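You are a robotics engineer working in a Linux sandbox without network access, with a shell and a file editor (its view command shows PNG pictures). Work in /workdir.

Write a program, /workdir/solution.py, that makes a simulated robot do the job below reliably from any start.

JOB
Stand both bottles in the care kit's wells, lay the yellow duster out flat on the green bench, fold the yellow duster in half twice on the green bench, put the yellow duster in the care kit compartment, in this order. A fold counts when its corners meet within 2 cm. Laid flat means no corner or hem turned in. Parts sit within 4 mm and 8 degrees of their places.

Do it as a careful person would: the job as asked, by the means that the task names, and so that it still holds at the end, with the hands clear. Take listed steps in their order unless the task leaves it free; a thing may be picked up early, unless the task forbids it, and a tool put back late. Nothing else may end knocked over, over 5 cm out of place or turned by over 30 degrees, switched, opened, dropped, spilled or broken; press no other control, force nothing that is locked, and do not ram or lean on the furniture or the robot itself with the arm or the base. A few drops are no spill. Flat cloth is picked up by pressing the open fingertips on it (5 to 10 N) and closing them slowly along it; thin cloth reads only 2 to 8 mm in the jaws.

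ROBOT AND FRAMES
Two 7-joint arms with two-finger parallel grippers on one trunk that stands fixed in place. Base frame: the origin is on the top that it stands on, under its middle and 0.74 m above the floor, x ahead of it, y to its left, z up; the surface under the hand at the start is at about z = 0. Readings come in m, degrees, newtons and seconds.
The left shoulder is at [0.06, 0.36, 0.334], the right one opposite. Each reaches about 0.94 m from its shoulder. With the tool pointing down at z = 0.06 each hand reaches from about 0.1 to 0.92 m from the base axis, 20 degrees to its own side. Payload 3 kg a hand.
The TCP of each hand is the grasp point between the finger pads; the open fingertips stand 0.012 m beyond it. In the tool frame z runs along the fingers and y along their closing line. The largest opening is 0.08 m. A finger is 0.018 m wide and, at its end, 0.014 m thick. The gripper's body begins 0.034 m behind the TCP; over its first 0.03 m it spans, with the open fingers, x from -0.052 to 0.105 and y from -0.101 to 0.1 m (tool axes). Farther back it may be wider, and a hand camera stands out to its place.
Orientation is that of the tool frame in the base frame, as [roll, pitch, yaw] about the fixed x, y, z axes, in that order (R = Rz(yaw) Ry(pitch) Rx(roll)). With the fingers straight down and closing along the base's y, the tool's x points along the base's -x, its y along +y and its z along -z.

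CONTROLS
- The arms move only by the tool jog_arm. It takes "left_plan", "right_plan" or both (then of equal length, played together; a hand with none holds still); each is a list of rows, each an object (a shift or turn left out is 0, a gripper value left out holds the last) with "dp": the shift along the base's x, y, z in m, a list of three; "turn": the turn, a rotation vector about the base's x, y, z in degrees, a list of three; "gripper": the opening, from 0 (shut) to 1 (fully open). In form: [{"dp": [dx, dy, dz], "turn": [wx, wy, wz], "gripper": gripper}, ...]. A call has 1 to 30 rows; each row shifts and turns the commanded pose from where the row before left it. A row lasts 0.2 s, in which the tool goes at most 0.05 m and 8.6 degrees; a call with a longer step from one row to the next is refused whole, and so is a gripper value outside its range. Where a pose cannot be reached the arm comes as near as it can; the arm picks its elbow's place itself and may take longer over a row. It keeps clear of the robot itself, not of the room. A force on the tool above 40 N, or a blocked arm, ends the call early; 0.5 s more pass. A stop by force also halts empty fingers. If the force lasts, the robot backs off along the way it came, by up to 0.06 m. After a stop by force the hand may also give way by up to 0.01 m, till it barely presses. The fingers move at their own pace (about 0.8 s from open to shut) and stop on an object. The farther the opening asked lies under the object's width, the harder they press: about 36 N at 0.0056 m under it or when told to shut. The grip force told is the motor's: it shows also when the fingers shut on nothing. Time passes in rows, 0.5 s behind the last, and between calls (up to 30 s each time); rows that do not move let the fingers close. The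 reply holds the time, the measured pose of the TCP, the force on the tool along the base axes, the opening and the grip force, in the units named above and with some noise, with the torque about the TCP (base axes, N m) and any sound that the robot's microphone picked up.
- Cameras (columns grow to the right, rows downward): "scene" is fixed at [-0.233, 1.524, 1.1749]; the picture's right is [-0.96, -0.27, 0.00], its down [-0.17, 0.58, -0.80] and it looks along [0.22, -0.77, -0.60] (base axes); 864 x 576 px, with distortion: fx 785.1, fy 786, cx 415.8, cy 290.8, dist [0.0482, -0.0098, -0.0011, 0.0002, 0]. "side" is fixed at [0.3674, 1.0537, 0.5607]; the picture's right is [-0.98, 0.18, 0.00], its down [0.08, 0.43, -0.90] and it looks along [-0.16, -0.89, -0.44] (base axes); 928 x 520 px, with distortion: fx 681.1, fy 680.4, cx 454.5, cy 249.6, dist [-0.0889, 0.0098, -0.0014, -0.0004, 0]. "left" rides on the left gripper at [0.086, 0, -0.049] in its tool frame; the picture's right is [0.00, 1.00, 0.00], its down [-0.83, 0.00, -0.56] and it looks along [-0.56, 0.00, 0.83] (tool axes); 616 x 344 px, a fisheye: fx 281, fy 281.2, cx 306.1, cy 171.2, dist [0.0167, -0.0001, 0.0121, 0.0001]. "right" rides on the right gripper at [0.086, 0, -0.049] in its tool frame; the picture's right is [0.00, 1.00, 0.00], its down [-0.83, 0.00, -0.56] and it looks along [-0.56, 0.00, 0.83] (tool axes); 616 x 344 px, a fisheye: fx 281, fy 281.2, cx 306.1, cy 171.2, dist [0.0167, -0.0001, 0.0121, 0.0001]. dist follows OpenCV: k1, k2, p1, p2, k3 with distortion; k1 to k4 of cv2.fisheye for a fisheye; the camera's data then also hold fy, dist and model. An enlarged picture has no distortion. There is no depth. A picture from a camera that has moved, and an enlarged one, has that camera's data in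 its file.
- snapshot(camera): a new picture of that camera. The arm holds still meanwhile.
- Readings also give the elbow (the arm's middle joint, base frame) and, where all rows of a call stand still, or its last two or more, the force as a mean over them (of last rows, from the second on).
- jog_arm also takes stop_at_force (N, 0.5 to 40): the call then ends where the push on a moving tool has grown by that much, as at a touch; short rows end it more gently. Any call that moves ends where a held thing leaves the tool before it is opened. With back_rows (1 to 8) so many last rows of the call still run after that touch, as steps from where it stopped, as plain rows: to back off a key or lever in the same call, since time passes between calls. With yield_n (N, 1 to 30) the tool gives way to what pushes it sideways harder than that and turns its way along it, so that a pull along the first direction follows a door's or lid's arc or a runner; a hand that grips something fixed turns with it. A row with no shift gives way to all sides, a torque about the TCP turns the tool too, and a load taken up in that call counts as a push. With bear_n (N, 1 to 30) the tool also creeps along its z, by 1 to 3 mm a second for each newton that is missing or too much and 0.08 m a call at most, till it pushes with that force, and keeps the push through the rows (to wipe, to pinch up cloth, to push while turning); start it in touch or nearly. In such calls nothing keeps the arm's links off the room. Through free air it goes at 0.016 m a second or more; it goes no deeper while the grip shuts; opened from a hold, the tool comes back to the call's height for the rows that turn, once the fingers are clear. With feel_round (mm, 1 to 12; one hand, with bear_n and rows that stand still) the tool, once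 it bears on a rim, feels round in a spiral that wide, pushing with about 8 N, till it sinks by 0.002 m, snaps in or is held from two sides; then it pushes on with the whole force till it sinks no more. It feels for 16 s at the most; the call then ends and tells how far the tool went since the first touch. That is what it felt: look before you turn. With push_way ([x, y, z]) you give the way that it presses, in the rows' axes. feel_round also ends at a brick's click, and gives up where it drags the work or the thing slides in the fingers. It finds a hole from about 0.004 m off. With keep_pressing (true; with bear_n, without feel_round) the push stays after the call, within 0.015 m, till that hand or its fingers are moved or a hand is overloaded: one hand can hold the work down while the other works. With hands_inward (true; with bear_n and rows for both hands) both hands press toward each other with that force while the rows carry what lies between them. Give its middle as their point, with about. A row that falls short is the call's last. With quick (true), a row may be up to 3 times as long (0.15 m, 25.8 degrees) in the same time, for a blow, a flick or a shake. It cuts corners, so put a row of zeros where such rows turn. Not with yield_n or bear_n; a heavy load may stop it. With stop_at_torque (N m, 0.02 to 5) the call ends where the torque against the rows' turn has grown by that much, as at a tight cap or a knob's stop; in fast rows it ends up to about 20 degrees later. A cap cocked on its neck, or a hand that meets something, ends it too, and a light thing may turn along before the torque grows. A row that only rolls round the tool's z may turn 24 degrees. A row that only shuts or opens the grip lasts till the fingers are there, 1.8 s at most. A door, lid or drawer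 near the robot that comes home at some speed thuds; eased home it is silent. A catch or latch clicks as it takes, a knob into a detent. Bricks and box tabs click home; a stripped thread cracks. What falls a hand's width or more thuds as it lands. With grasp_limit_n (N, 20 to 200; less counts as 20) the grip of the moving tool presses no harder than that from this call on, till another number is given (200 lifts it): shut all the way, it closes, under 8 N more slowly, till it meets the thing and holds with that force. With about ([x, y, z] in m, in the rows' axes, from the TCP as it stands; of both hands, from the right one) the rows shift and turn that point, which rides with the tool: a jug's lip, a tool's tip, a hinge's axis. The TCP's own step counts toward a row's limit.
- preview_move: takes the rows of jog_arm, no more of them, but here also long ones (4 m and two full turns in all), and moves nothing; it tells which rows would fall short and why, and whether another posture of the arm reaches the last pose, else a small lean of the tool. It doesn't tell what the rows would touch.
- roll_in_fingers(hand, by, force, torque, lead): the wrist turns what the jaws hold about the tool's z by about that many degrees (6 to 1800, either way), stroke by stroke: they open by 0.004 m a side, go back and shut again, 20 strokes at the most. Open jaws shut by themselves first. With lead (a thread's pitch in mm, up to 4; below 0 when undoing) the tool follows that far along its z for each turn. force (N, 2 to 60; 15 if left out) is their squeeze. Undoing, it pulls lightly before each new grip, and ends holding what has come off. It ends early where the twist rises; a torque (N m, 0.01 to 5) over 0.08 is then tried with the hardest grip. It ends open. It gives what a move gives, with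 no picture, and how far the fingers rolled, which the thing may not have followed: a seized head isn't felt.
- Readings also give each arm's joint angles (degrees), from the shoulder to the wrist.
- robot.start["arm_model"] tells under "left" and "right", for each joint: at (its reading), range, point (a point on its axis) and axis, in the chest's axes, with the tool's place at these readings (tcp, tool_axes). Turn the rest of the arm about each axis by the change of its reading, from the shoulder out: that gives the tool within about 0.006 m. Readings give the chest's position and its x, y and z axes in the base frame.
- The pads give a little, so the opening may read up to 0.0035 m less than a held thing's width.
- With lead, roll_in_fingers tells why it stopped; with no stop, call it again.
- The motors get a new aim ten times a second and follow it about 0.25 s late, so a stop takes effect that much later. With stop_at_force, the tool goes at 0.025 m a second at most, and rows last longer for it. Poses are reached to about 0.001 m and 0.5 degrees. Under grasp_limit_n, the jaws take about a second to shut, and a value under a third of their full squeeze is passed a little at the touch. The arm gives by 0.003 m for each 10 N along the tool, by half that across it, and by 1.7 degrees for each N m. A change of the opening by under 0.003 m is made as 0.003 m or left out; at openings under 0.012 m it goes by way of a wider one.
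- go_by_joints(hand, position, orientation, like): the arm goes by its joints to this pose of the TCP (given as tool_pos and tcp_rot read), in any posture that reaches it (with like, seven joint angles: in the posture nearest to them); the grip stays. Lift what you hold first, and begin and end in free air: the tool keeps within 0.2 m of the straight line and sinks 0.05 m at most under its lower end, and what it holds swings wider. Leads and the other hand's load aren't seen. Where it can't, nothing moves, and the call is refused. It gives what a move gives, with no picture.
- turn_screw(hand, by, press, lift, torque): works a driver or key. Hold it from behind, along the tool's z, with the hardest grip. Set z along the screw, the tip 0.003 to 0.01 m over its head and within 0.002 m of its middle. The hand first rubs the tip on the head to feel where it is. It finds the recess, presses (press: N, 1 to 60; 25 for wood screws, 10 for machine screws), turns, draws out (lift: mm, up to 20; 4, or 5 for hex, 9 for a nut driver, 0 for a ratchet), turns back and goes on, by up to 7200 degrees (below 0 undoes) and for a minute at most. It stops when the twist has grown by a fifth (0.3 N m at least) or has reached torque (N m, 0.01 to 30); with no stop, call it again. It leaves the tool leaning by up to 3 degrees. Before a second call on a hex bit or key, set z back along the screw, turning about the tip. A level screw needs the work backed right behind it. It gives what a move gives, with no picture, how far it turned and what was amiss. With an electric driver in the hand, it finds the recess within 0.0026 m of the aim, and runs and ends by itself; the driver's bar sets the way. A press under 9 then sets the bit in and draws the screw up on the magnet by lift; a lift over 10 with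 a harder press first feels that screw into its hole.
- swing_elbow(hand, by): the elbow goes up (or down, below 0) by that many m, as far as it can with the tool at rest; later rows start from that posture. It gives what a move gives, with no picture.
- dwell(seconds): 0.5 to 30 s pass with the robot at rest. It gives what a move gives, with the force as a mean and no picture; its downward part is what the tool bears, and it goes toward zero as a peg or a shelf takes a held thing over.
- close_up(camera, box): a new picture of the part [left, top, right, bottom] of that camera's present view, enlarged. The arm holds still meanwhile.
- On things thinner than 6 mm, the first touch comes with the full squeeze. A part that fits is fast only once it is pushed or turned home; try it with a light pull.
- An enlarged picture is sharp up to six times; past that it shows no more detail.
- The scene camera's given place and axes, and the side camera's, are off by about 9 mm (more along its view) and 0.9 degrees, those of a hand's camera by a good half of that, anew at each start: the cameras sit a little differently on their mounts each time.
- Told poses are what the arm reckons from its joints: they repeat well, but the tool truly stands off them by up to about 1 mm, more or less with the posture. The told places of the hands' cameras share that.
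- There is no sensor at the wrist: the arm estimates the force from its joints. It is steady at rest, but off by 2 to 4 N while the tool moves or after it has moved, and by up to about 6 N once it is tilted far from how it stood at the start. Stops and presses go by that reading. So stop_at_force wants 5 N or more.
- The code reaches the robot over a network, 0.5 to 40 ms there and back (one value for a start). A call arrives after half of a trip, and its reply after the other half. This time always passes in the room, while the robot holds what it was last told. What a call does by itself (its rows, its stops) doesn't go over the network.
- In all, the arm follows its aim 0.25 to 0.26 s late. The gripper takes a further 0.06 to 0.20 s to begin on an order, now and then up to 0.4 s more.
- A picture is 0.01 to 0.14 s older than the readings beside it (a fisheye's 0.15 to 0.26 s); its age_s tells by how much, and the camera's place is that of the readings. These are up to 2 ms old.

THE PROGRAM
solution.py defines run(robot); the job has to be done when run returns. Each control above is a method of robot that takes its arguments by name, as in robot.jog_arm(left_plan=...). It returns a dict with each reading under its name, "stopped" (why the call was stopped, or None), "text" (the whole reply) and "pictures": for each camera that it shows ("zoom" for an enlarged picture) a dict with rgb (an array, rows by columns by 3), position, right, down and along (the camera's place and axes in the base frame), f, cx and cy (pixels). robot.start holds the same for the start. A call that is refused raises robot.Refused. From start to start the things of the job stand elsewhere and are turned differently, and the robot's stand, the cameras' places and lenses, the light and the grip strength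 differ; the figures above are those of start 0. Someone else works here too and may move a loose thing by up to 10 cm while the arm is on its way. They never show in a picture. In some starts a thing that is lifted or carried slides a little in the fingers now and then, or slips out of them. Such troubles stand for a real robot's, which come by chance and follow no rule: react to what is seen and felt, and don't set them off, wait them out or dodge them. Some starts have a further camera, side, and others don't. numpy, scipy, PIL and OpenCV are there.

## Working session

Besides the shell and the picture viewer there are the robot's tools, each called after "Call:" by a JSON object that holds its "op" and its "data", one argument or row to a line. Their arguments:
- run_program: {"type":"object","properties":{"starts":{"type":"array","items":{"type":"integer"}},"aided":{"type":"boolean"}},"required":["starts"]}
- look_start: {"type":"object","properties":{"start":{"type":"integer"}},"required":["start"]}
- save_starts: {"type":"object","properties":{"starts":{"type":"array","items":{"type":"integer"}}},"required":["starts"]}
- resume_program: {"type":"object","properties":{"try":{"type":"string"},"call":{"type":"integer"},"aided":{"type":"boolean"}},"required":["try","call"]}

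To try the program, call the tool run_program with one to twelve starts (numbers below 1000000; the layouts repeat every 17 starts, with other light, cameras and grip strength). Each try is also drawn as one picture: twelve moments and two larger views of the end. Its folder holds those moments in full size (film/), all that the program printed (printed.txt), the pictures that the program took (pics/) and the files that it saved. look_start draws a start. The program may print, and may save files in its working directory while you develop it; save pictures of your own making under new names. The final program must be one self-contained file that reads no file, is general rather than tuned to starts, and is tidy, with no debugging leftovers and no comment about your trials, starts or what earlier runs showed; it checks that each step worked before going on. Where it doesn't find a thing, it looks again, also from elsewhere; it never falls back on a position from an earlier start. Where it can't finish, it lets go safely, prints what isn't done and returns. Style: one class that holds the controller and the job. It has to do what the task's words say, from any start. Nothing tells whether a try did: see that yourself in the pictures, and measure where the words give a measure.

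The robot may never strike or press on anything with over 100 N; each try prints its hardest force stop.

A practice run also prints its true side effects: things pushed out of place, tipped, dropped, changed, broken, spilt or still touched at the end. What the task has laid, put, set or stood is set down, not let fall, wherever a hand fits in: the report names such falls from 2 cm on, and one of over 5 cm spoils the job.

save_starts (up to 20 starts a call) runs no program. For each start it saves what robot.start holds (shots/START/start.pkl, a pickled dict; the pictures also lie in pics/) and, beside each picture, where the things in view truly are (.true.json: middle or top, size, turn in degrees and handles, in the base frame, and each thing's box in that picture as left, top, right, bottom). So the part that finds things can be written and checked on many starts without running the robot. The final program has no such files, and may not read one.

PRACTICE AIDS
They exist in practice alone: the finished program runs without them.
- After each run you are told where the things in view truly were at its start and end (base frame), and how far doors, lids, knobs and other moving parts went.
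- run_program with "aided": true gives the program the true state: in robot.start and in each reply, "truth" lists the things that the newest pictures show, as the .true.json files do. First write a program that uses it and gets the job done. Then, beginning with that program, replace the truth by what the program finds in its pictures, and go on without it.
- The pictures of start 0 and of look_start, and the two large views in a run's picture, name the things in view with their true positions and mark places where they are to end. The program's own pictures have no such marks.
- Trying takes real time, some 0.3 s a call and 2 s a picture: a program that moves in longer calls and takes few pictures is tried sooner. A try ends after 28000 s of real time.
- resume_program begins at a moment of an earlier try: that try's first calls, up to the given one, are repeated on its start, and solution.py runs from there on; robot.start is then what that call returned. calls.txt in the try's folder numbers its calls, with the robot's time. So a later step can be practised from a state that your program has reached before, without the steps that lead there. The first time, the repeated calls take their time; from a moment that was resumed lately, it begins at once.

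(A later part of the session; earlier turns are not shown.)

View /workdir/tmp/a.png

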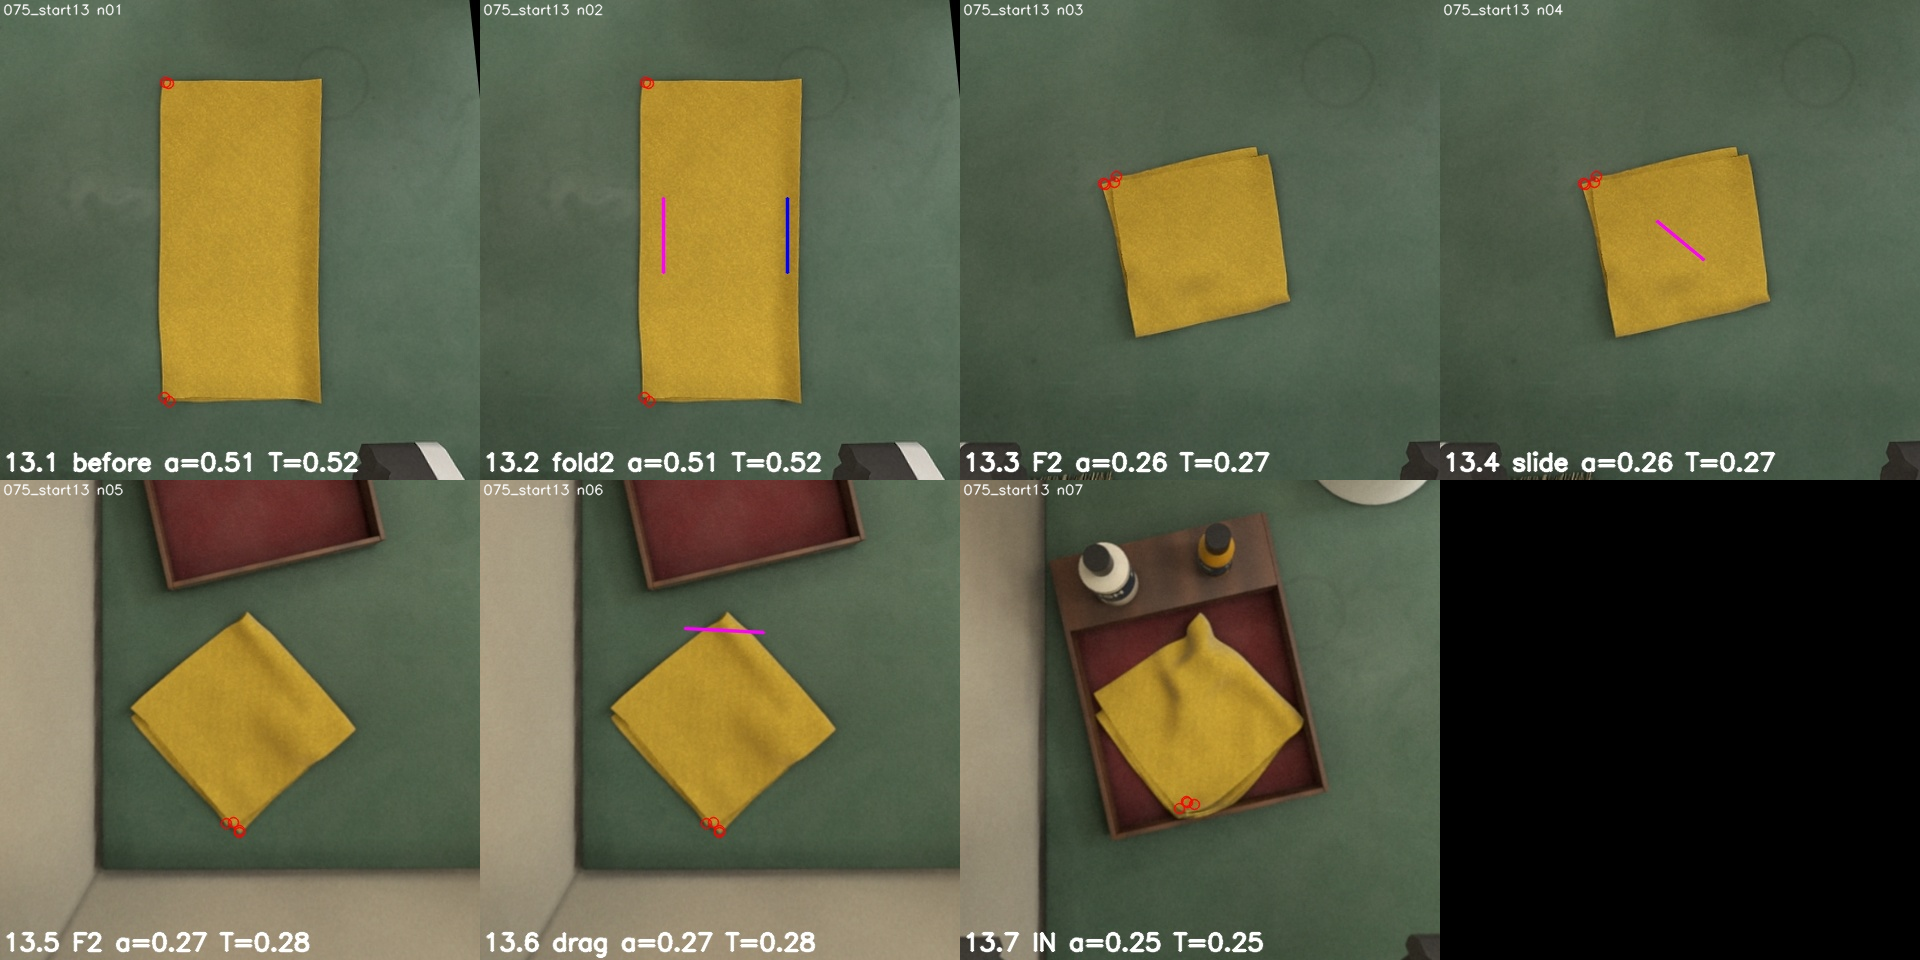

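```bash
cd /workdir && wc -l src/*.py dev/e_all.py dev/debug.py dev/build.sh && cat src/00_head.py src/10_math.py src/20_motion.py
```

```text
    64 src/00_head.py
   211 src/10_math.py
   374 src/20_motion.py
   319 src/30_seeing.py
   120 src/40_bottles.py
   116 src/50_duster.py
   341 src/60_cloth.py
   107 src/70_fold.py
   126 src/80_stow.py
    19 src/90_job.py
    35 dev/e_all.py
    79 dev/debug.py
     5 dev/build.sh
  1916 total
"""Stows two bottles in a care kit, then spreads, folds and stows a duster.

A hand pose is the array [x, y, z, yaw, pitch, roll, opening]: the TCP in m, the turn about the
vertical (0: jaws close along y, camera toward the robot), the degrees by which the wrist leans
away from the camera (pitch) and along the closing line (roll), and the jaws' opening in m.
"""
import itertools

import cv2
import numpy as np
from scipy.optimize import least_squares
from scipy.sparse.csgraph import dijkstra
from scipy.spatial.transform import Rotation

LEFT, RIGHT = 'left', 'right'
HANDS = (LEFT, RIGHT)
OTHER = {LEFT: RIGHT, RIGHT: LEFT}
SIDE = {LEFT: 1.0, RIGHT: -1.0}
SQUARE = np.array([[1, 1], [-1, 1], [-1, -1], [1, -1]])
FULL_OPENING = 0.08
FINGERS_DOWN = Rotation.from_euler('y', 180, degrees=True)
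CAMERA_MOUNT = np.array([0.086, 0.0, -0.049])
CAMERA_AXES = np.array([[0, 1, 0], [-0.827, 0, -0.562], [-0.562, 0, 0.827]])

# Balls (tool x, y, z, radius) that enclose the two fingers, the gripper, its camera and the wrist.
HAND_BALLS = np.array([
    [0, 0, -0.004, 0.014], [0, 0, -0.004, 0.014], [0, -0.07, -0.066, 0.036], [0, -0.025, -0.066, 0.036],
    [0, 0.025, -0.066, 0.036], [0, 0.07, -0.066, 0.036], [0.088, 0, -0.052, 0.022],
    [0.05, 0, -0.08, 0.025], [-0.035, 0, -0.07, 0.028], [0, -0.04, -0.13, 0.052],
    [0, 0.04, -0.13, 0.052], [0, 0, -0.19, 0.058], [0, 0, -0.255, 0.05]])
UPPER_ARM, FOREARM, WRIST_OFFSET, HAND_LENGTH = 0.327, 0.393, 0.088, 0.2104
FOREARM_KINK, SPAN_RANGE = 0.215, (0.245, 0.68)
LINK_RADII = (0.08, 0.085, 0.075, 0.07, 0.075, 0.085, 0.085)
JOINT_LIMITS = ((-160, -95, -60, 10, -130, 5, -204), (160, 95, 60, 171, 130, 175, 115))
ELBOW = len(HAND_BALLS) + 5
# The (pitch, roll) from which a hand's lean is picked, when one hand works and when two do.
LEANS = {1: np.array(list(itertools.product(range(-40, 61, 10), range(-30, 31, 15))), float),
         2: np.array(list(itertools.product((-30, -20, -10, 0, 10, 20, 32, 45), (-18, 0, 18))), float)}
MAST_BALLS = np.array([[0, 0, z, 0.06] for z in np.arange(0.03, 0.9, 0.08)])
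BASE_BALLS = np.array([[0, 0, -0.28, 0.085], [0, 0, -0.2, 0.075], [0, 0, -0.11, 0.085], [0, 0, 0, 0.11]])

MAP_ORIGIN, MAP_SHAPE, MAP_CELL = np.array([-0.1, -0.8]), (450, 800), 0.002
CLUTTER_HEIGHT, HANDLE_HEIGHT = 0.12, 0.063
TRAVEL_HEIGHT, SWING_DISTANCE, SMOOTH, STEADY, WORST_COST = 0.1, 0.15, 0.03, 100.0, 14.0

# The kit's own frame has its origin in the kit's middle and x toward the wells.
KIT_HALF, KIT_TOP, KIT_FLOOR = np.array([0.135, 0.105]), 0.03, 0.005
COMPARTMENT_MIDDLE, COMPARTMENT_HALF = np.array([-0.0315, 0.0]), np.array([0.098, 0.1])
CAP_RADIUS, CAP_HEIGHT, SHOULDER_HEIGHT = 0.01, 0.018, 0.012
BOTTLES = {
    'yellow oil bottle': dict(radius=0.015, height=0.098, label=(0.029, 0.0635), well=(0.1, -0.048), white=False),
    'white polish bottle': dict(radius=0.02, height=0.113, label=(0.0425, 0.0765), well=(0.1, 0.047), white=True)}

DUSTER, LAYER, TWILL, FINGER_HALF = 0.315, 0.0023, 0.0095, 0.009
PINCH, WIDE_PINCH, HEM_INSET, BEAK, ASTRIDE, SWEEP = 0.044, 0.074, 0.012, 0.028, 0.124, 0.048
# Stops of the hands with a hanging duster: how far short of their goal, and how high the fingertips are.
SHAKE = ((0.18, 0.33), (0.02, 0.33))
LANDING = ((0.283, 0.28), (0.213, 0.25), (0.143, 0.2), (0.088, 0.145), (0.053, 0.095), (0.023, 0.055), (-0.014, 0.024))
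# What the jaws read with a pleat of so many layers between them.
ANY_LAYERS, ONE_LAYER = (0.0009, 1.0), (0.0009, 0.0034)


class Trouble(Exception):
    """A step could not be done."""


def unit(vectors):
    return np.asarray(vectors, float) / np.maximum(np.linalg.norm(vectors, axis=-1, keepdims=True), 1e-9)


def dot(one, other):
    return np.sum(one * other, axis=-1)


def angle_between(one, other):
    return np.degrees(np.arccos(np.clip(dot(one, other), -1, 1)))


def heading(degrees):
    return np.array([np.cos(np.radians(degrees)), np.sin(np.radians(degrees))])


def bearing(vector):
    return float(np.degrees(np.arctan2(vector[1], vector[0])))


def across(vector):
    return np.array([-vector[1], vector[0]])


def wrapped(degrees, period=360.0):
    return (degrees + period / 2) % period - period / 2


def turned(vectors, degrees):
    """Plane vectors turned about the vertical."""
    along = heading(degrees)
    return np.asarray(vectors, float) @ np.array([along, across(along)])


def raised(points, z):
    """Plane points at height z."""
    points = np.asarray(points, float)
    return np.concatenate([points, np.broadcast_to(z, points.shape[:-1])[..., None]], axis=-1)


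def grid(*axes):
    return np.stack(np.meshgrid(*axes, indexing='ij'), axis=-1).reshape(-1, len(axes))


def pose_of(xy, z, yaw=0.0, pitch=0.0, roll=0.0, opening=FULL_OPENING):
    return np.array([xy[0], xy[1], z, yaw, pitch, roll, opening], float)


def changed(pose, xy=None, z=None, yaw=None, pitch=None, roll=None, opening=None):
    pose = np.array(pose, float)
    for place, value in zip((slice(0, 2), 2, 3, 4, 5, 6), (xy, z, yaw, pitch, roll, opening)):
        if value is not None:
            pose[..., place] = value
    return pose


def shut(legs):
    return [{hand: changed(pose, opening=0.0) for hand, pose in leg.items()} for leg in legs]


def rotation_of(pose):
    yaw, pitch, roll = np.moveaxis(pose[..., 3:6], -1, 0)
    turn = Rotation.from_rotvec(np.stack([0 * yaw, 0 * yaw, yaw], axis=-1), degrees=True)
    return turn * Rotation.from_rotvec(np.stack([-roll, pitch, 0 * yaw], axis=-1), degrees=True) * FINGERS_DOWN


def oriented(pose, rotation):
    """The pose with this orientation, and a yaw close to its own."""
    up = -rotation.apply([0, 0, 1])
    lean = unit(up[:2]) * np.degrees(np.arccos(np.clip(up[2], -1, 1)))
    upright = rotation_of(pose_of((0, 0), 0, 0, *lean)).inv() * rotation
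    yaw = pose[3] + wrapped(-upright.as_rotvec(degrees=True)[2] - pose[3])
    return changed(pose, None, None, yaw, *turned(lean, -yaw))


def tipped(pose, toward, degrees):
    """The pose turned about its TCP so that the wrist goes toward a direction in the plane."""
    return oriented(pose, Rotation.from_rotvec(raised(across(toward), 0.0) * degrees, degrees=True) * rotation_of(pose))


def drawn_back(pose, distance):
    """The pose moved back along the fingers."""
    pose = np.array(pose, float)
    pose[..., :3] -= distance * rotation_of(pose).apply([0, 0, 1])
    return pose


def shoulder_of(hand):
    return np.array([0.06, 0.36 * SIDE[hand], 0.334])


def enclosing_balls(hand, places, axes, openings, wrist, elbow):
    """Balls (x, y, z, radius) that enclose an arm in each of several postures."""
    local = np.repeat(HAND_BALLS[None, :, :3], len(places), axis=0)
    local[:, :2, 1] = np.outer(openings / 2 + 0.006, [-1, 1])
    links = [wrist + (elbow - wrist) * share for share in np.linspace(0, 1, 6)] + [(elbow + shoulder_of(hand)) / 2]
    centres = np.concatenate([places[:, None] + local @ axes.transpose(0, 2, 1), np.stack(links, axis=1)], axis=1)
    radii = np.concatenate([HAND_BALLS[:, 3], LINK_RADII])
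    return np.concatenate([centres, np.broadcast_to(radii[:, None], centres.shape[:2] + (1,))], axis=2)


def arm_balls(hand, poses):
    """The arm's balls at each pose with the elbow up, how far (about m) its joints are from trouble,
    and by how many degrees its forearm is twisted."""
    poses = np.atleast_2d(poses)
    axes, shoulder = rotation_of(poses).as_matrix(), shoulder_of(hand)
    fingers = axes[:, :, 2]
    top = poses[:, :3] - HAND_LENGTH * fingers
    forearm = unit(top - shoulder - [0, 0, UPPER_ARM])
    for _ in range(3):
        hinge = unit(np.cross(forearm, fingers))
        wrist = top + WRIST_OFFSET * np.cross(hinge, fingers)
        span, line = np.linalg.norm(wrist - shoulder, axis=1, keepdims=True), unit(wrist - shoulder)
        normal = unit(np.cross([0, 0, 1], line))
        foot = (UPPER_ARM ** 2 - FOREARM ** 2 + span ** 2) / (2 * span)
        elbow = shoulder + foot * line + np.sqrt(np.maximum(UPPER_ARM ** 2 - foot ** 2, 0)) * np.cross(line, normal)
        forearm = unit(wrist - elbow + FOREARM_KINK * np.cross(normal, wrist - elbow))
    rough = poses[:, 3] - np.degrees(np.arctan2(line[:, 1], line[:, 0]))
    turn = np.degrees(np.arctan2(dot(hinge, -axes[:, :, 0]), dot(hinge, axes[:, :, 1])))
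    turn, bend = SIDE[hand] * (rough + wrapped(turn - rough)), angle_between(forearm, fingers)
    twist = angle_between(hinge, normal)
    degrees = np.min([turn + 195, 105 - turn, bend - 14, 165 - bend, 115 - twist], axis=0)
    slack = np.min([span[:, 0] - SPAN_RANGE[0], SPAN_RANGE[1] - span[:, 0], degrees / 500], axis=0)
    return enclosing_balls(hand, poses[:, :3], axes, poses[:, 6], wrist, elbow), slack, twist


def ball_gap(one, other):
    """The least distance between two sets of balls, for each pose."""
    apart = np.linalg.norm(one[..., :, None, :3] - other[..., None, :, :3], axis=-1)
    return (apart - one[..., :, None, 3] - other[..., None, :, 3]).min(axis=(-2, -1))


def rays_of(view, pixels):
    """Directions, in the camera's axes, in which these pixels look."""
    pixels = np.asarray(pixels, float).reshape(-1, 2)
    flat = (pixels - [view['cx'], view['cy']]) / [view['f'], view.get('fy', view['f'])]
    if view.get('model') == 'fisheye':
        flat = cv2.fisheye.undistortPoints(flat[None], np.eye(3), np.array(view['dist'], float))[0]
    rays = np.column_stack([flat, np.ones(len(flat))])
    return rays / np.linalg.norm(rays, axis=1, keepdims=True)


def pixels_of(view, points):
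    """Where points of the base frame show in a picture."""
    local = (np.asarray(points, float) - view['place']) @ view['axes']
    flat = local[..., :2] / np.maximum(local[..., 2:], 1e-3)
    if view.get('model') == 'fisheye':
        radius = np.maximum(np.linalg.norm(flat, axis=-1, keepdims=True), 1e-9)
        angle = np.arctan(radius)
        flat = flat / radius * angle * np.polyval([*view['dist'][3::-1], 1.0], angle ** 2)
    return flat * [view['f'], view.get('fy', view['f'])] + [view['cx'], view['cy']]


def on_level(view, pixels, z):
    """The points (x, y) at height z that these pixels show."""
    rays = rays_of(view, pixels) @ view['axes'].T
    reach = (z - view['place'][2]) / np.minimum(rays[:, 2:], -1e-3)
    return view['place'][:2] + rays[:, :2] * reach


def top_view(view, image, origin, shape, cell, z=0.0, fill=0.0):
    """An image of this view redrawn from above at height z: rows along x, columns along y."""
    x, y = np.meshgrid(*(origin[i] + cell * np.arange(shape[i]) for i in (0, 1)), indexing='ij')
    pixels = pixels_of(view, np.dstack([x, y, np.full_like(x, z)])).astype(np.float32)
    return cv2.remap(image.astype(np.float32), pixels[..., 0], pixels[..., 1], cv2.INTER_LINEAR,
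                     borderValue=(fill,) * 4)


def disc(radius):
    return cv2.getStructuringElement(cv2.MORPH_ELLIPSE, (2 * radius + 1, 2 * radius + 1))


def blurred(image, sigma):
    return cv2.GaussianBlur(image.astype(np.float32), (0, 0), sigma)


def peak_of(scores):
    """Row and column of the highest score, to a fraction of a cell; None if it lies on the rim."""
    row, column = np.unravel_index(np.argmax(scores), scores.shape)
    if not (0 < row < scores.shape[0] - 1 and 0 < column < scores.shape[1] - 1):
        return None
    lines = (scores[row - 1:row + 2, column], scores[row, column - 1:column + 2])
    return np.array([row, column]) + [0.5 * (a - c) / min(a - 2 * b + c, -1e-9) for a, b, c in lines]


def sampled(view, image, points):
    """The image's values at the places where these points show; 0 outside the picture."""
    pixels = pixels_of(view, points).astype(np.float32)
    flat = pixels.reshape(-1, 2)
    values = [cv2.remap(image, part[None, :, 0], part[None, :, 1], cv2.INTER_LINEAR)[0]
              for part in np.array_split(flat, len(flat) // 30000 + 1)]
    return np.concatenate(values).reshape(pixels.shape[:-1] + image.shape[2:])


def edge_strength(view, points, normals, gap):
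    """The mean change of colour across an outline; points has the outline on its last but one axis."""
    inner, outer = (sampled(view, view['smooth'], points + side * gap * normals) for side in (-1, 1))
    seen = np.minimum(inner[..., 3], outer[..., 3]) > 0.99
    return np.mean(np.sqrt(np.linalg.norm((inner - outer)[..., :3], axis=-1)) * seen, axis=-1)


def climbed(score, start, steps, reach=3):
    """Searches ever finer grids around start for the values of highest score(candidates, gap)."""
    best = np.array(start, float)
    for scale in (1.0, 0.4, 0.15):
        candidates = best + grid(*[np.arange(-reach, reach + 1) * step * scale for step in steps])
        scores = score(candidates, max(steps[0] * scale, 0.0006))
        best = candidates[np.argmax(scores)]
    return best, scores.max()


class Job:
    """The controller of both arms and the job that it does."""

    def __init__(self, robot):
        self.robot = robot
        self.state = robot.start
        self.aim = {hand: pose_of((0, 0), 0) for hand in HANDS}
        for hand in HANDS:
            self.aim[hand] = self.measured(hand)
        self.camera_error = {hand: np.zeros(6) for hand in HANDS}
        self.bench_colour = {}
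        self.free = np.zeros(MAP_SHAPE, np.uint8)
        self.overhang = np.zeros(MAP_SHAPE, bool)
        self.room = None
        self.walls = None
        self.kit = None
        self.bottles = {}
        self.load = {}
        self.pinch_width = {}
        self.laid = np.zeros(2)
        self.tugged = 0.0
        self.duster_place = np.array([0.36, 0.28])
        self.chance = np.random.default_rng(0)

    # ------------------------------------------------------------------ moving

    def measured(self, hand):
        """The pose as the arm reads it, with the opening last asked for."""
        position = self.state[hand + '_tool_pos']
        return oriented(changed(self.aim[hand], xy=position[:2], z=position[2]),
                        Rotation.from_euler('xyz', self.state[hand + '_tcp_rot'], degrees=True))

    def move(self, *legs, step=0.045, **options):
        """Goes through legs, each {hand: pose} with an optional 'step' (m a row) or 'rows'.

        Returns whether the hands got to the last pose without a stop.
        """
        hands = [hand for hand in HANDS if any(hand in leg for leg in legs)]
        if not hands:
            return True
        track, turn = [{hand: self.aim[hand] for hand in hands}], 22.0 if 'quick' in options else 8.0
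        for leg in legs:
            begin = track[-1]
            shift = {hand: leg.get(hand, begin[hand]) - begin[hand] for hand in hands}
            rows = max(leg.get('rows', 1), *(
                int(np.ceil(max(np.linalg.norm(d[:3]) / leg.get('step', step), np.linalg.norm(d[3:6]) / turn) - 1e-6))
< truncated lines 339-426 >
...x(self.aim[hand][2], goal[2]))
        middle = (first + goal) / 2
        vias = np.array([changed(middle, xy=middle[:2] + shift) for shift in grid(*[np.arange(-3, 4) * 0.05] * 2)])
        share = np.linspace(0, 1, 9)[1:, None, None]
        samples = np.concatenate([first + (vias - first) * share, vias + (goal - vias) * share[:-1]])
        ends = min(0.008, *self.margins(hand, [first, goal]))
        lack = np.maximum(ends - self.margins(hand, samples.reshape(-1, 7)).reshape(-1, len(vias)).min(axis=0), 0)
        length = sum(np.linalg.norm((vias - end)[:, :2], axis=1) for end in (first, goal))
        return self.move({hand: first}, {hand: vias[np.argmin(length + 100 * lack)]}, {hand: goal}, step=0.012)

    def arm_at(self, hand, joints):
        """The TCP, the tool's axes, the wrist and the elbow at each row of joint angles."""
        start = self.robot.start
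        model, joints = start['arm_model'][hand], np.atleast_2d(joints)
        tips = model['tcp'] + np.vstack([np.zeros(3), model['tool_axes']])
        points = np.tile([model['point'][3], model['point'][5], *tips], (len(joints), 1, 1))
        for index in reversed(range(7)):
            turn = Rotation.from_rotvec(np.outer(model['at'][index] - joints[:, index], unit(model['axis'][index])), degrees=True)
            beyond, pivot = slice((index > 2) + (index > 4), None), model['point'][index]
            points[:, beyond] = (points[:, beyond] - pivot) @ turn.as_matrix() + pivot
        points += start['chest position']
        return points[:, 2], (points[:, 3:] - points[:, 2:3]).transpose(0, 2, 1), points[:, 1], points[:, 0]

    def joints_for(self, hand, pose):
        """The joint angles that reach a pose with the elbow up, or None."""
        axes, direction = rotation_of(pose).as_matrix(), bearing(pose[:3] - shoulder_of(hand))

        def misfit(joints):
            places, turns, _, _ = self.arm_at(hand, joints)
            return np.concatenate([places[0] - pose[:3], 0.2 * (turns[0] - axes).ravel(), joints[2:3] * 1e-4])

        guess = [-SIDE[hand] * direction, 10, 0, 110, 0, 60, SIDE[hand] * (pose[3] - direction)]
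        fit = least_squares(misfit, np.clip(guess, *JOINT_LIMITS), bounds=JOINT_LIMITS, max_nfev=40)
        return fit.x if np.abs(fit.fun[:12]).max() < 0.002 else None

    def stations(self, hand, goal):
        """(pose, joint angles) by which an arm may pass, from where it is to a goal; None if that is out of reach."""
        here = self.aim[hand]
        poses = [self.resting(hand)] + [changed(pose, z=max(pose[2] + 0.06, 0.24)) for pose in (here, goal)]
        poses += [changed((here + goal) / 2, z=0.3, pitch=0, roll=0), changed(self.resting(hand), yaw=goal[3], pitch=0), goal]
        stations = [(here, np.array(self.state[hand + '_joint angles']))]
        stations += [(pose, self.joints_for(hand, pose)) for pose in poses]
        return None if stations[-1][1] is None else [station for station in stations if station[1] is not None]

    def swing_costs(self, hand, stations):
        """For each pair of stations: the arm's balls on the way by the joints, and what that way costs."""
        joints = np.array([station[1] for station in stations])
        shifts = joints[None] - joints[:, None]
        samples = joints[:, None, None] + shifts[:, :, None] * np.linspace(0, 1, 15)[:, None]
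        places, axes, wrist, elbow = self.arm_at(hand, samples.reshape(-1, 7))
        balls = enclosing_balls(hand, places, axes, np.full(len(places), FULL_OPENING), wrist, elbow)
        gaps = np.minimum(self.clearance(hand, balls), places[:, 2] - 0.06).reshape(samples.shape[:3])
        lack = np.maximum(np.minimum(0.012, gaps[..., [0, -1]].min(axis=2) - 0.002) - gaps.min(axis=2), 0)
        span = np.abs(shifts).max(axis=2)
        costs = np.where(span < 4, 0.01, 1 + span / 60) + 1000 * (lack + np.maximum(-gaps[..., -1], 0))
        return balls.reshape(*samples.shape[:3], -1, 4), costs

    def swings(self, goals, barred):
        """The (hand, pose, joint angles) by which the arms get to their goals, one move after another, or None."""
        stations = {hand: self.stations(hand, goals[hand]) for hand in HANDS}
        if None in stations.values():
            return None
        ways = {hand: self.swing_costs(hand, stations[hand]) for hand in HANDS}
        counts = [len(stations[hand]) for hand in HANDS]
        graph = np.zeros(counts * 2)
        for hand, parked in itertools.product(HANDS, range(max(counts))):
            if parked < len(stations[OTHER[hand]]):
                moving, standing = ways[hand][0], ways[OTHER[hand]][0][parked, parked, 0]
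                tips = np.linalg.norm(moving[..., :2, :3].mean(axis=-2) - standing[:2, :3].mean(axis=0), axis=-1)
                gaps = np.minimum(ball_gap(moving, standing), tips - SWING_DISTANCE)
                costs = ways[hand][1] + 300 * np.maximum(0.012 - gaps[..., 1:].min(axis=2), 0)
                poses = np.array([station[0][:6] for station in stations[hand]])
                for ends in barred[hand]:
                    costs += 50 * np.outer(*(np.abs(poses - end[:6]).max(axis=1) < 0.01 for end in ends))
                costs[1:, 0] = 0
                graph[np.s_[:, parked, :, parked] if hand == LEFT else np.s_[parked, :, parked, :]] += costs
        previous = dijkstra(graph.reshape(np.prod(counts), -1), indices=0, return_predecessors=True)[1]
        node, moves = len(previous) - 1, []
        while node > 0:
            after, node = divmod(node, counts[1]), previous[node]
            which = int(after[0] == node // counts[1])
            moves.insert(0, (HANDS[which], *stations[HANDS[which]][after[which]]))
        return moves

    def travel(self, goals):
        """Takes empty hands to their goals through free air; a hand without a goal goes to rest.

        Returns whether they got there.
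        """
        goals = {hand: goals.get(hand, self.resting(hand)) for hand in HANDS}
        barred = {hand: [] for hand in HANDS}
        for attempt in range(5):
            self.shift(self.parted(self.aim))
            if attempt == 3:
                self.shift({hand: changed(pose, pose[:2] + [0, 0.08 * SIDE[hand]], max(pose[2], 0.24))
                            for hand, pose in self.aim.items() if SIDE[hand] * pose[1] < 0.3})
            moves = self.swings(self.parted(goals), barred)
            if moves is None:
                break
            for hand, pose, joints in moves:
                begin = self.aim[hand]
                if not self.swing(hand, pose, joints):
                    barred[hand].append((begin, pose))
                    break
            else:
                if self.shift(goals):
                    return True
        log('RES travel failed', goals)
        return False

    def shift(self, poses):
        """Moves those hands that aren't at these poses yet."""
        return self.move({hand: pose for hand, pose in poses.items() if not np.allclose(pose, self.aim[hand], atol=1e-3)})

    @staticmethod
    def parted(poses):
        """The poses of both hands raised and drawn apart as far as a move by the joints wants."""
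        line = poses[LEFT][:3] - poses[RIGHT][:3]
        away = unit(line[:2]) * max(SWING_DISTANCE + 0.03 - np.linalg.norm(line), 0) / 2
        return {hand: changed(pose, pose[:2] + SIDE[hand] * away, max(pose[2], TRAVEL_HEIGHT)) for hand, pose in poses.items()}

    def swing(self, hand, pose, joints):
        """Moves an arm by its joints, unless it is nearly there. Returns whether it arrived."""
        if np.abs(joints - self.state[hand + '_joint angles']).max() < 4:
            return True
        try:
            self.state = self.robot.go_by_joints(hand=hand, position=pose[:3].tolist(), like=joints.tolist(),
                                                 orientation=rotation_of(pose).as_euler('xyz', degrees=True).tolist())
        except self.robot.Refused as refusal:
            log('RES refused', refusal, hand, pose, joints, self.state[hand + '_joint angles'])
            line = np.linspace(self.aim[hand], changed(pose, opening=self.aim[hand][6]), 12)
            return self.pair_margins({hand: line}).min() > 0 and self.move({hand: line[-1]})
        self.aim[hand] = changed(pose, opening=self.aim[hand][6])
        log('   swing', hand, pose, joints, self.state[hand + '_joint angles'], self.measured(hand) - pose, self.state['stopped'])
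        if self.state['stopped']:
            self.aim[hand] = self.measured(hand)
        return not self.state['stopped']

    def reachable(self, legs):
        """Whether the robot expects to get through these legs from where it is."""
        plans = {hand + '_plan': self.rows_along([self.aim[hand]] + [leg[hand] for leg in legs]) for hand in legs[0]}
        text = self.robot.preview_move(**plans)['text']
        log('RES preview' if 'fall short' in text else '  preview', text)
        return 'fall short' not in text

    def lean_options(self, hand, track, leans):
        """Each pose of a track in all leans, and what each costs; on the bench both fingertips stay level."""
        poses = changed(np.repeat(track[:, None], len(leans), axis=1), pitch=leans[:, 0], roll=leans[:, 1])
        costs = np.where(track[:, 2:3] < 0.03, (leans[:, 0] / 20) ** 2 + 100 * np.abs(leans[:, 1]),
                         np.sum((leans / 60) ** 2, axis=1))
        balls, _, twist = arm_balls(hand, poses.reshape(-1, 7))
        outward = track[:, :2] - shoulder_of(hand)[:2]
        outward = np.repeat(outward / np.linalg.norm(outward, axis=1, keepdims=True), len(leans), axis=0)
        cramped = np.maximum(-0.13 - np.sum((balls[:, ELBOW, :2] - shoulder_of(hand)[:2]) * outward, axis=1), 0)
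        lack = np.maximum(0.01 - self.margins(hand, poses.reshape(-1, 7)), 0)
        strain = 1000 * lack + 15 * cramped + np.maximum(twist - 65, 0) / 12
        return poses, costs + strain.reshape(costs.shape), balls.reshape(*costs.shape, -1, 4)

    def best_leans(self, options, stiffness=0.005):
        """The cost and {hand: track} of the leans that suit both arms; a hand without options rests.

        Each degree by which a lean changes along the way costs as much as stiffness.
        """
        options, leans = dict(options), LEANS[len(options)]
        count = len(next(iter(options.values()))[0])
        for hand in set(HANDS) - set(options):
            rest = self.resting(hand)
            options[hand] = [np.tile(part, (count,) + (1,) * part.ndim) for part in (
                rest[None], np.zeros(1), arm_balls(hand, rest)[0])]
        (left, left_costs, left_balls), (right, right_costs, right_balls) = (options[hand] for hand in HANDS)
        gap = ball_gap(left_balls[:, :, None], right_balls[:, None])
        costs = (left_costs[:, :, None] + right_costs[:, None] + 600 * np.maximum(0.005 - gap, 0)
                 + 40 * np.maximum(0.03 - gap, 0)).reshape(count, -1)
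        pairs = np.array(np.unravel_index(np.arange(costs.shape[1]), gap.shape[1:]))
        change = stiffness * sum(np.abs(leans[:, None] - leans).sum(axis=2)[np.ix_(picks, picks)] for picks in pairs)
        for stop in range(1, count):
            costs[stop] += (costs[stop - 1] + change).min(axis=1)
        path = [np.argmin(costs[-1])]
        for stop in reversed(range(count - 1)):
            path.insert(0, np.argmin(costs[stop] + change[path[0]]))
        return costs[-1].min(), {LEFT: left[range(count), pairs[0, path]], RIGHT: right[range(count), pairs[1, path]]}

    def leaned(self, tracks, stiffness=0.005):
        """The legs along {hand: track}, with leans that keep the arms within reach and off everything."""
        options = {hand: self.lean_options(hand, np.array(track), LEANS[len(tracks)]) for hand, track in tracks.items()}
        leaned = self.best_leans(options, stiffness)[1]
        return [dict(zip(tracks, poses)) for poses in zip(*(leaned[hand] for hand in tracks))]

    def plans_for(self, ways, stiffness=0.005):
        """Yields plans for these ways, the cheapest first, with hands, yaws and leans picked.

        A way is (cost, tracks, plays): one or two tracks of upright poses, and by how many degrees the yaw of
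        each may differ. A plan is the cost, the way's index, and the legs, whose hands come in the tracks' order.
        """
        candidates, ready = [], []
        for index, (cost, tracks, plays) in enumerate(ways):
            options = [{hand: [] for hand in HANDS} for _ in tracks]
            for (number, track), hand in itertools.product(enumerate(tracks), HANDS):
                for flip, play in itertools.product(range(-360, 361, 180), {-plays[number], 0, plays[number]}):
                    yaws = track[:, 3] + flip + play
                    if np.abs(yaws).max() < 200:
                        option = self.lean_options(hand, changed(track, yaw=yaws), LEANS[len(tracks)])
                        crossing = np.maximum(-SIDE[hand] * track[:, 1], 0)
                        crossing = 4 * crossing.mean() + 60 * max(crossing.max() - 0.17, 0)
                        options[number][hand].append((abs(play) / 60 + np.abs(yaws).mean() / 200 + crossing, option))
            for hands in itertools.permutations(HANDS, len(tracks)):
                for choice in itertools.product(*(option[hand] for option, hand in zip(options, hands))):
                    extra = cost + sum(part[0] for part in choice)
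                    bound = extra + sum(part[1][1].min(axis=1).sum() for part in choice)
                    candidates.append((bound, extra, index, {hand: part[1] for hand, part in zip(hands, choice)}))
        for bound, extra, index, options in sorted(candidates, key=lambda candidate: candidate[0])[:24]:
            while ready and ready[0][0] <= bound:
                yield ready.pop(0)
            cost, tracks = self.best_leans(options, stiffness)
            ready.append((cost + extra, index, [dict(zip(options, poses)) for poses in zip(*map(tracks.get, options))]))
            ready.sort(key=lambda plan: plan[0])
        yield from ready

    def approach(self, plans, limit, checked=1):
        """Goes above the start of the first plan that costs less than limit and whose first legs the robot reaches.

        Returns its index and legs, or None for both.
        """
        for cost, index, legs in itertools.islice(plans, 4):
            log('  option', round(cost, 1), index, legs[0])
            if cost > limit:
                break
            if self.travel(self.above(legs[0], 0.05)) and self.reachable(legs[:checked]):
                self.note(legs[0], cost)
                return index, legs
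        return None, None

    @staticmethod
    def resting(hand):
        """A pose high on the hand's own side, out of the other's way."""
        return pose_of((0.5, 0.37 * SIDE[hand]), 0.3, 0, 10)

    def rests(self, hand):
        return np.allclose(self.aim[hand], self.resting(hand), atol=0.01)
```

```bash
cd /workdir && sed -n 28,160p src/20_motion.py
```

```text
    def measured(self, hand):
        """The pose as the arm reads it, with the opening last asked for."""
        position = self.state[hand + '_tool_pos']
        return oriented(changed(self.aim[hand], xy=position[:2], z=position[2]),
                        Rotation.from_euler('xyz', self.state[hand + '_tcp_rot'], degrees=True))

    def move(self, *legs, step=0.045, **options):
        """Goes through legs, each {hand: pose} with an optional 'step' (m a row) or 'rows'.

        Returns whether the hands got to the last pose without a stop.
        """
        hands = [hand for hand in HANDS if any(hand in leg for leg in legs)]
        if not hands:
            return True
        track, turn = [{hand: self.aim[hand] for hand in hands}], 22.0 if 'quick' in options else 8.0
        for leg in legs:
            begin = track[-1]
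            shift = {hand: leg.get(hand, begin[hand]) - begin[hand] for hand in hands}
            rows = max(leg.get('rows', 1), *(
                int(np.ceil(max(np.linalg.norm(d[:3]) / leg.get('step', step), np.linalg.norm(d[3:6]) / turn) - 1e-6))
                for d in shift.values()))
            for row in range(1, rows + 1):
                track.append({hand: changed(begin[hand] + shift[hand] * row / rows,
                                            opening=begin[hand][6] + shift[hand][6]) for hand in hands})
        while len(track) > 1:
            part = track[:31]
            if self.play(part, options):
                track = track[len(part) - 1:]
            elif options or 'left the tool' not in str(self.state['stopped']) or not all(map(self.holds_cloth, hands)):
                return False
            else:
                done = np.argmin([sum(np.linalg.norm((stop[hand] - self.aim[hand])[:3]) for hand in hands) for stop in part])
                track = [{hand: self.aim[hand] for hand in hands}] + track[done + 1:]
                if len(track) > 1:
                    track.insert(1, {hand: (track[0][hand] + track[1][hand]) / 2 for hand in hands})
        return True

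    @staticmethod
    def rows_along(poses):
        """The rows of a plan that leads from each pose to the next."""
        return [{'dp': (after - before)[:3].tolist(),
                 'turn': (rotation_of(after) * rotation_of(before).inv()).as_rotvec(degrees=True).tolist(),
                 'gripper': float(np.clip(after[6] / FULL_OPENING, 0, 1))} for before, after in zip(poses, poses[1:])]

    def play(self, track, options):
        """One call of jog_arm along a track of poses."""
        plans = {hand + '_plan': self.rows_along([stop[hand] for stop in track]) for hand in track[0]}
        self.state = self.robot.jog_arm(**plans, **options)
        arrived = not self.state['stopped']
        for hand, goal in track[-1].items():
            self.aim[hand] = goal
            off = self.measured(hand) - goal
            if 'bear_n' not in options:
                arrived = arrived and np.linalg.norm(off[:3]) < 0.012 and np.linalg.norm(off[3:6]) < 5
        for hand, goal in track[-1].items():
            if not arrived or 'bear_n' in options:
                self.aim[hand] = self.measured(hand)
        return arrived

    def margins(self, hand, poses):
        """How far (m) each pose is from the arm's limits and from touching the room; below 0 is bad."""
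        poses = np.atleast_2d(poses)
        balls, slack, _ = arm_balls(hand, poses)
        if hand in self.load:
            balls = np.concatenate([balls, self.load[hand] + np.pad(poses[:, None, :3], ((0, 0), (0, 0), (0, 1)))], axis=1)
        return np.minimum(slack, self.clearance(hand, balls))

    def clearance(self, hand, balls):
        """How far each set of an arm's balls is from the robot's trunk, the walls and the things on the bench."""
        x, y, z, radius = np.moveaxis(balls, 2, 0)
        gaps = [ball_gap(balls[:, :14], MAST_BALLS), (z - radius)[:, 2:].min(axis=1) + 0.006]
        for owner in HANDS:
            gaps.append(ball_gap(balls[:, :14 if owner == hand else 20], BASE_BALLS + [*shoulder_of(owner), 0]))
        if self.room is not None:
            front, right = self.walls
            gaps.append((np.minimum(front - x - np.where(z > 0.2, 0.025, 0.0), y - right) - radius).min(axis=1))
            cells = np.clip(np.rint((balls[..., :2] - MAP_ORIGIN) / MAP_CELL).astype(int), 0, np.array(MAP_SHAPE) - 1)
            above = np.maximum(z - CLUTTER_HEIGHT, 0)
            gaps.append((np.hypot(self.room[cells[..., 0], cells[..., 1]], above) - radius).min(axis=1))
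        if self.kit is not None:
            local = np.abs(turned(balls[..., :2] - self.kit[:2], -self.kit[2]))
            outside = np.linalg.norm(np.maximum(local - KIT_HALF, 0), axis=-1)
            clear = np.hypot(outside, np.maximum(z - KIT_TOP, 0)) - radius
            inside = np.abs(turned(balls[:, :2, :2] - self.on_kit(COMPARTMENT_MIDDLE), -self.kit[2]))
            clear[:, :2] = np.maximum(clear[:, :2], (COMPARTMENT_HALF - inside).min(axis=(1, 2))[:, None] - radius[:, :2])
            gaps.append(clear.min(axis=1) + 0.004)
        for name, (place, floor) in self.bottles.items():
            outside = np.maximum(np.linalg.norm(balls[..., :2] - place, axis=-1) - BOTTLES[name]['radius'], 0)
            gaps.append((np.hypot(outside, np.maximum(z - floor - BOTTLES[name]['height'], 0)) - radius).min(axis=1))
        return np.min(gaps, axis=0)

    def pair_margins(self, poses):
        """The margins of both arms at {hand: poses}, which includes the gap between them."""
        poses = {hand: np.atleast_2d(poses.get(hand, self.aim[hand])) for hand in HANDS}
        gap = ball_gap(*(arm_balls(hand, poses[hand])[0] for hand in HANDS)) - 0.005
        return np.minimum(gap, np.minimum(*(self.margins(hand, poses[hand]) for hand in HANDS)))

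    def feasible(self, legs, allowance=0.002):
        """Whether the arms reach these legs without touching anything."""
        tracks = {hand: [leg.get(hand, self.resting(hand)) for leg in legs] for hand in HANDS}
        return self.pair_margins(tracks).min() > -allowance

    def on_kit(self, local):
        return self.kit[:2] + turned(local, self.kit[2])

    def carry(self, hand, goal):
        """Takes a loaded hand to the goal: up to the goal's height, and across past everything."""
        first = changed(self.aim[hand], z=max(self.aim[hand][2], goal[2]))
        middle = (first + goal) / 2
        vias = np.array([changed(middle, xy=middle[:2] + shift) for shift in grid(*[np.arange(-3, 4) * 0.05] * 2)])
        share = np.linspace(0, 1, 9)[1:, None, None]
        samples = np.concatenate([first + (vias - first) * share, vias + (goal - vias) * share[:-1]])
        ends = min(0.008, *self.margins(hand, [first, goal]))
        lack = np.maximum(ends - self.margins(hand, samples.reshape(-1, 7)).reshape(-1, len(vias)).min(axis=0), 0)
        length = sum(np.linalg.norm((vias - end)[:, :2], axis=1) for end in (first, goal))
        return self.move({hand: first}, {hand: vias[np.argmin(length + 100 * lack)]}, {hand: goal}, step=0.012)

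    def arm_at(self, hand, joints):
        """The TCP, the tool's axes, the wrist and the elbow at each row of joint angles."""
        start = self.robot.start
        model, joints = start['arm_model'][hand], np.atleast_2d(joints)
        tips = model['tcp'] + np.vstack([np.zeros(3), model['tool_axes']])
        points = np.tile([model['point'][3], model['point'][5], *tips], (len(joints), 1, 1))
        for index in reversed(range(7)):
            turn = Rotation.from_rotvec(np.outer(model['at'][index] - joints[:, index], unit(model['axis'][index])), degrees=True)
            beyond, pivot = slice((index > 2) + (index > 4), None), model['point'][index]
            points[:, beyond] = (points[:, beyond] - pivot) @ turn.as_matrix() + pivot
        points += start['chest position']
        return points[:, 2], (points[:, 3:] - points[:, 2:3]).transpose(0, 2, 1), points[:, 1], points[:, 0]

    def joints_for(self, hand, pose):
        """The joint angles that reach a pose with the elbow up, or None."""
```

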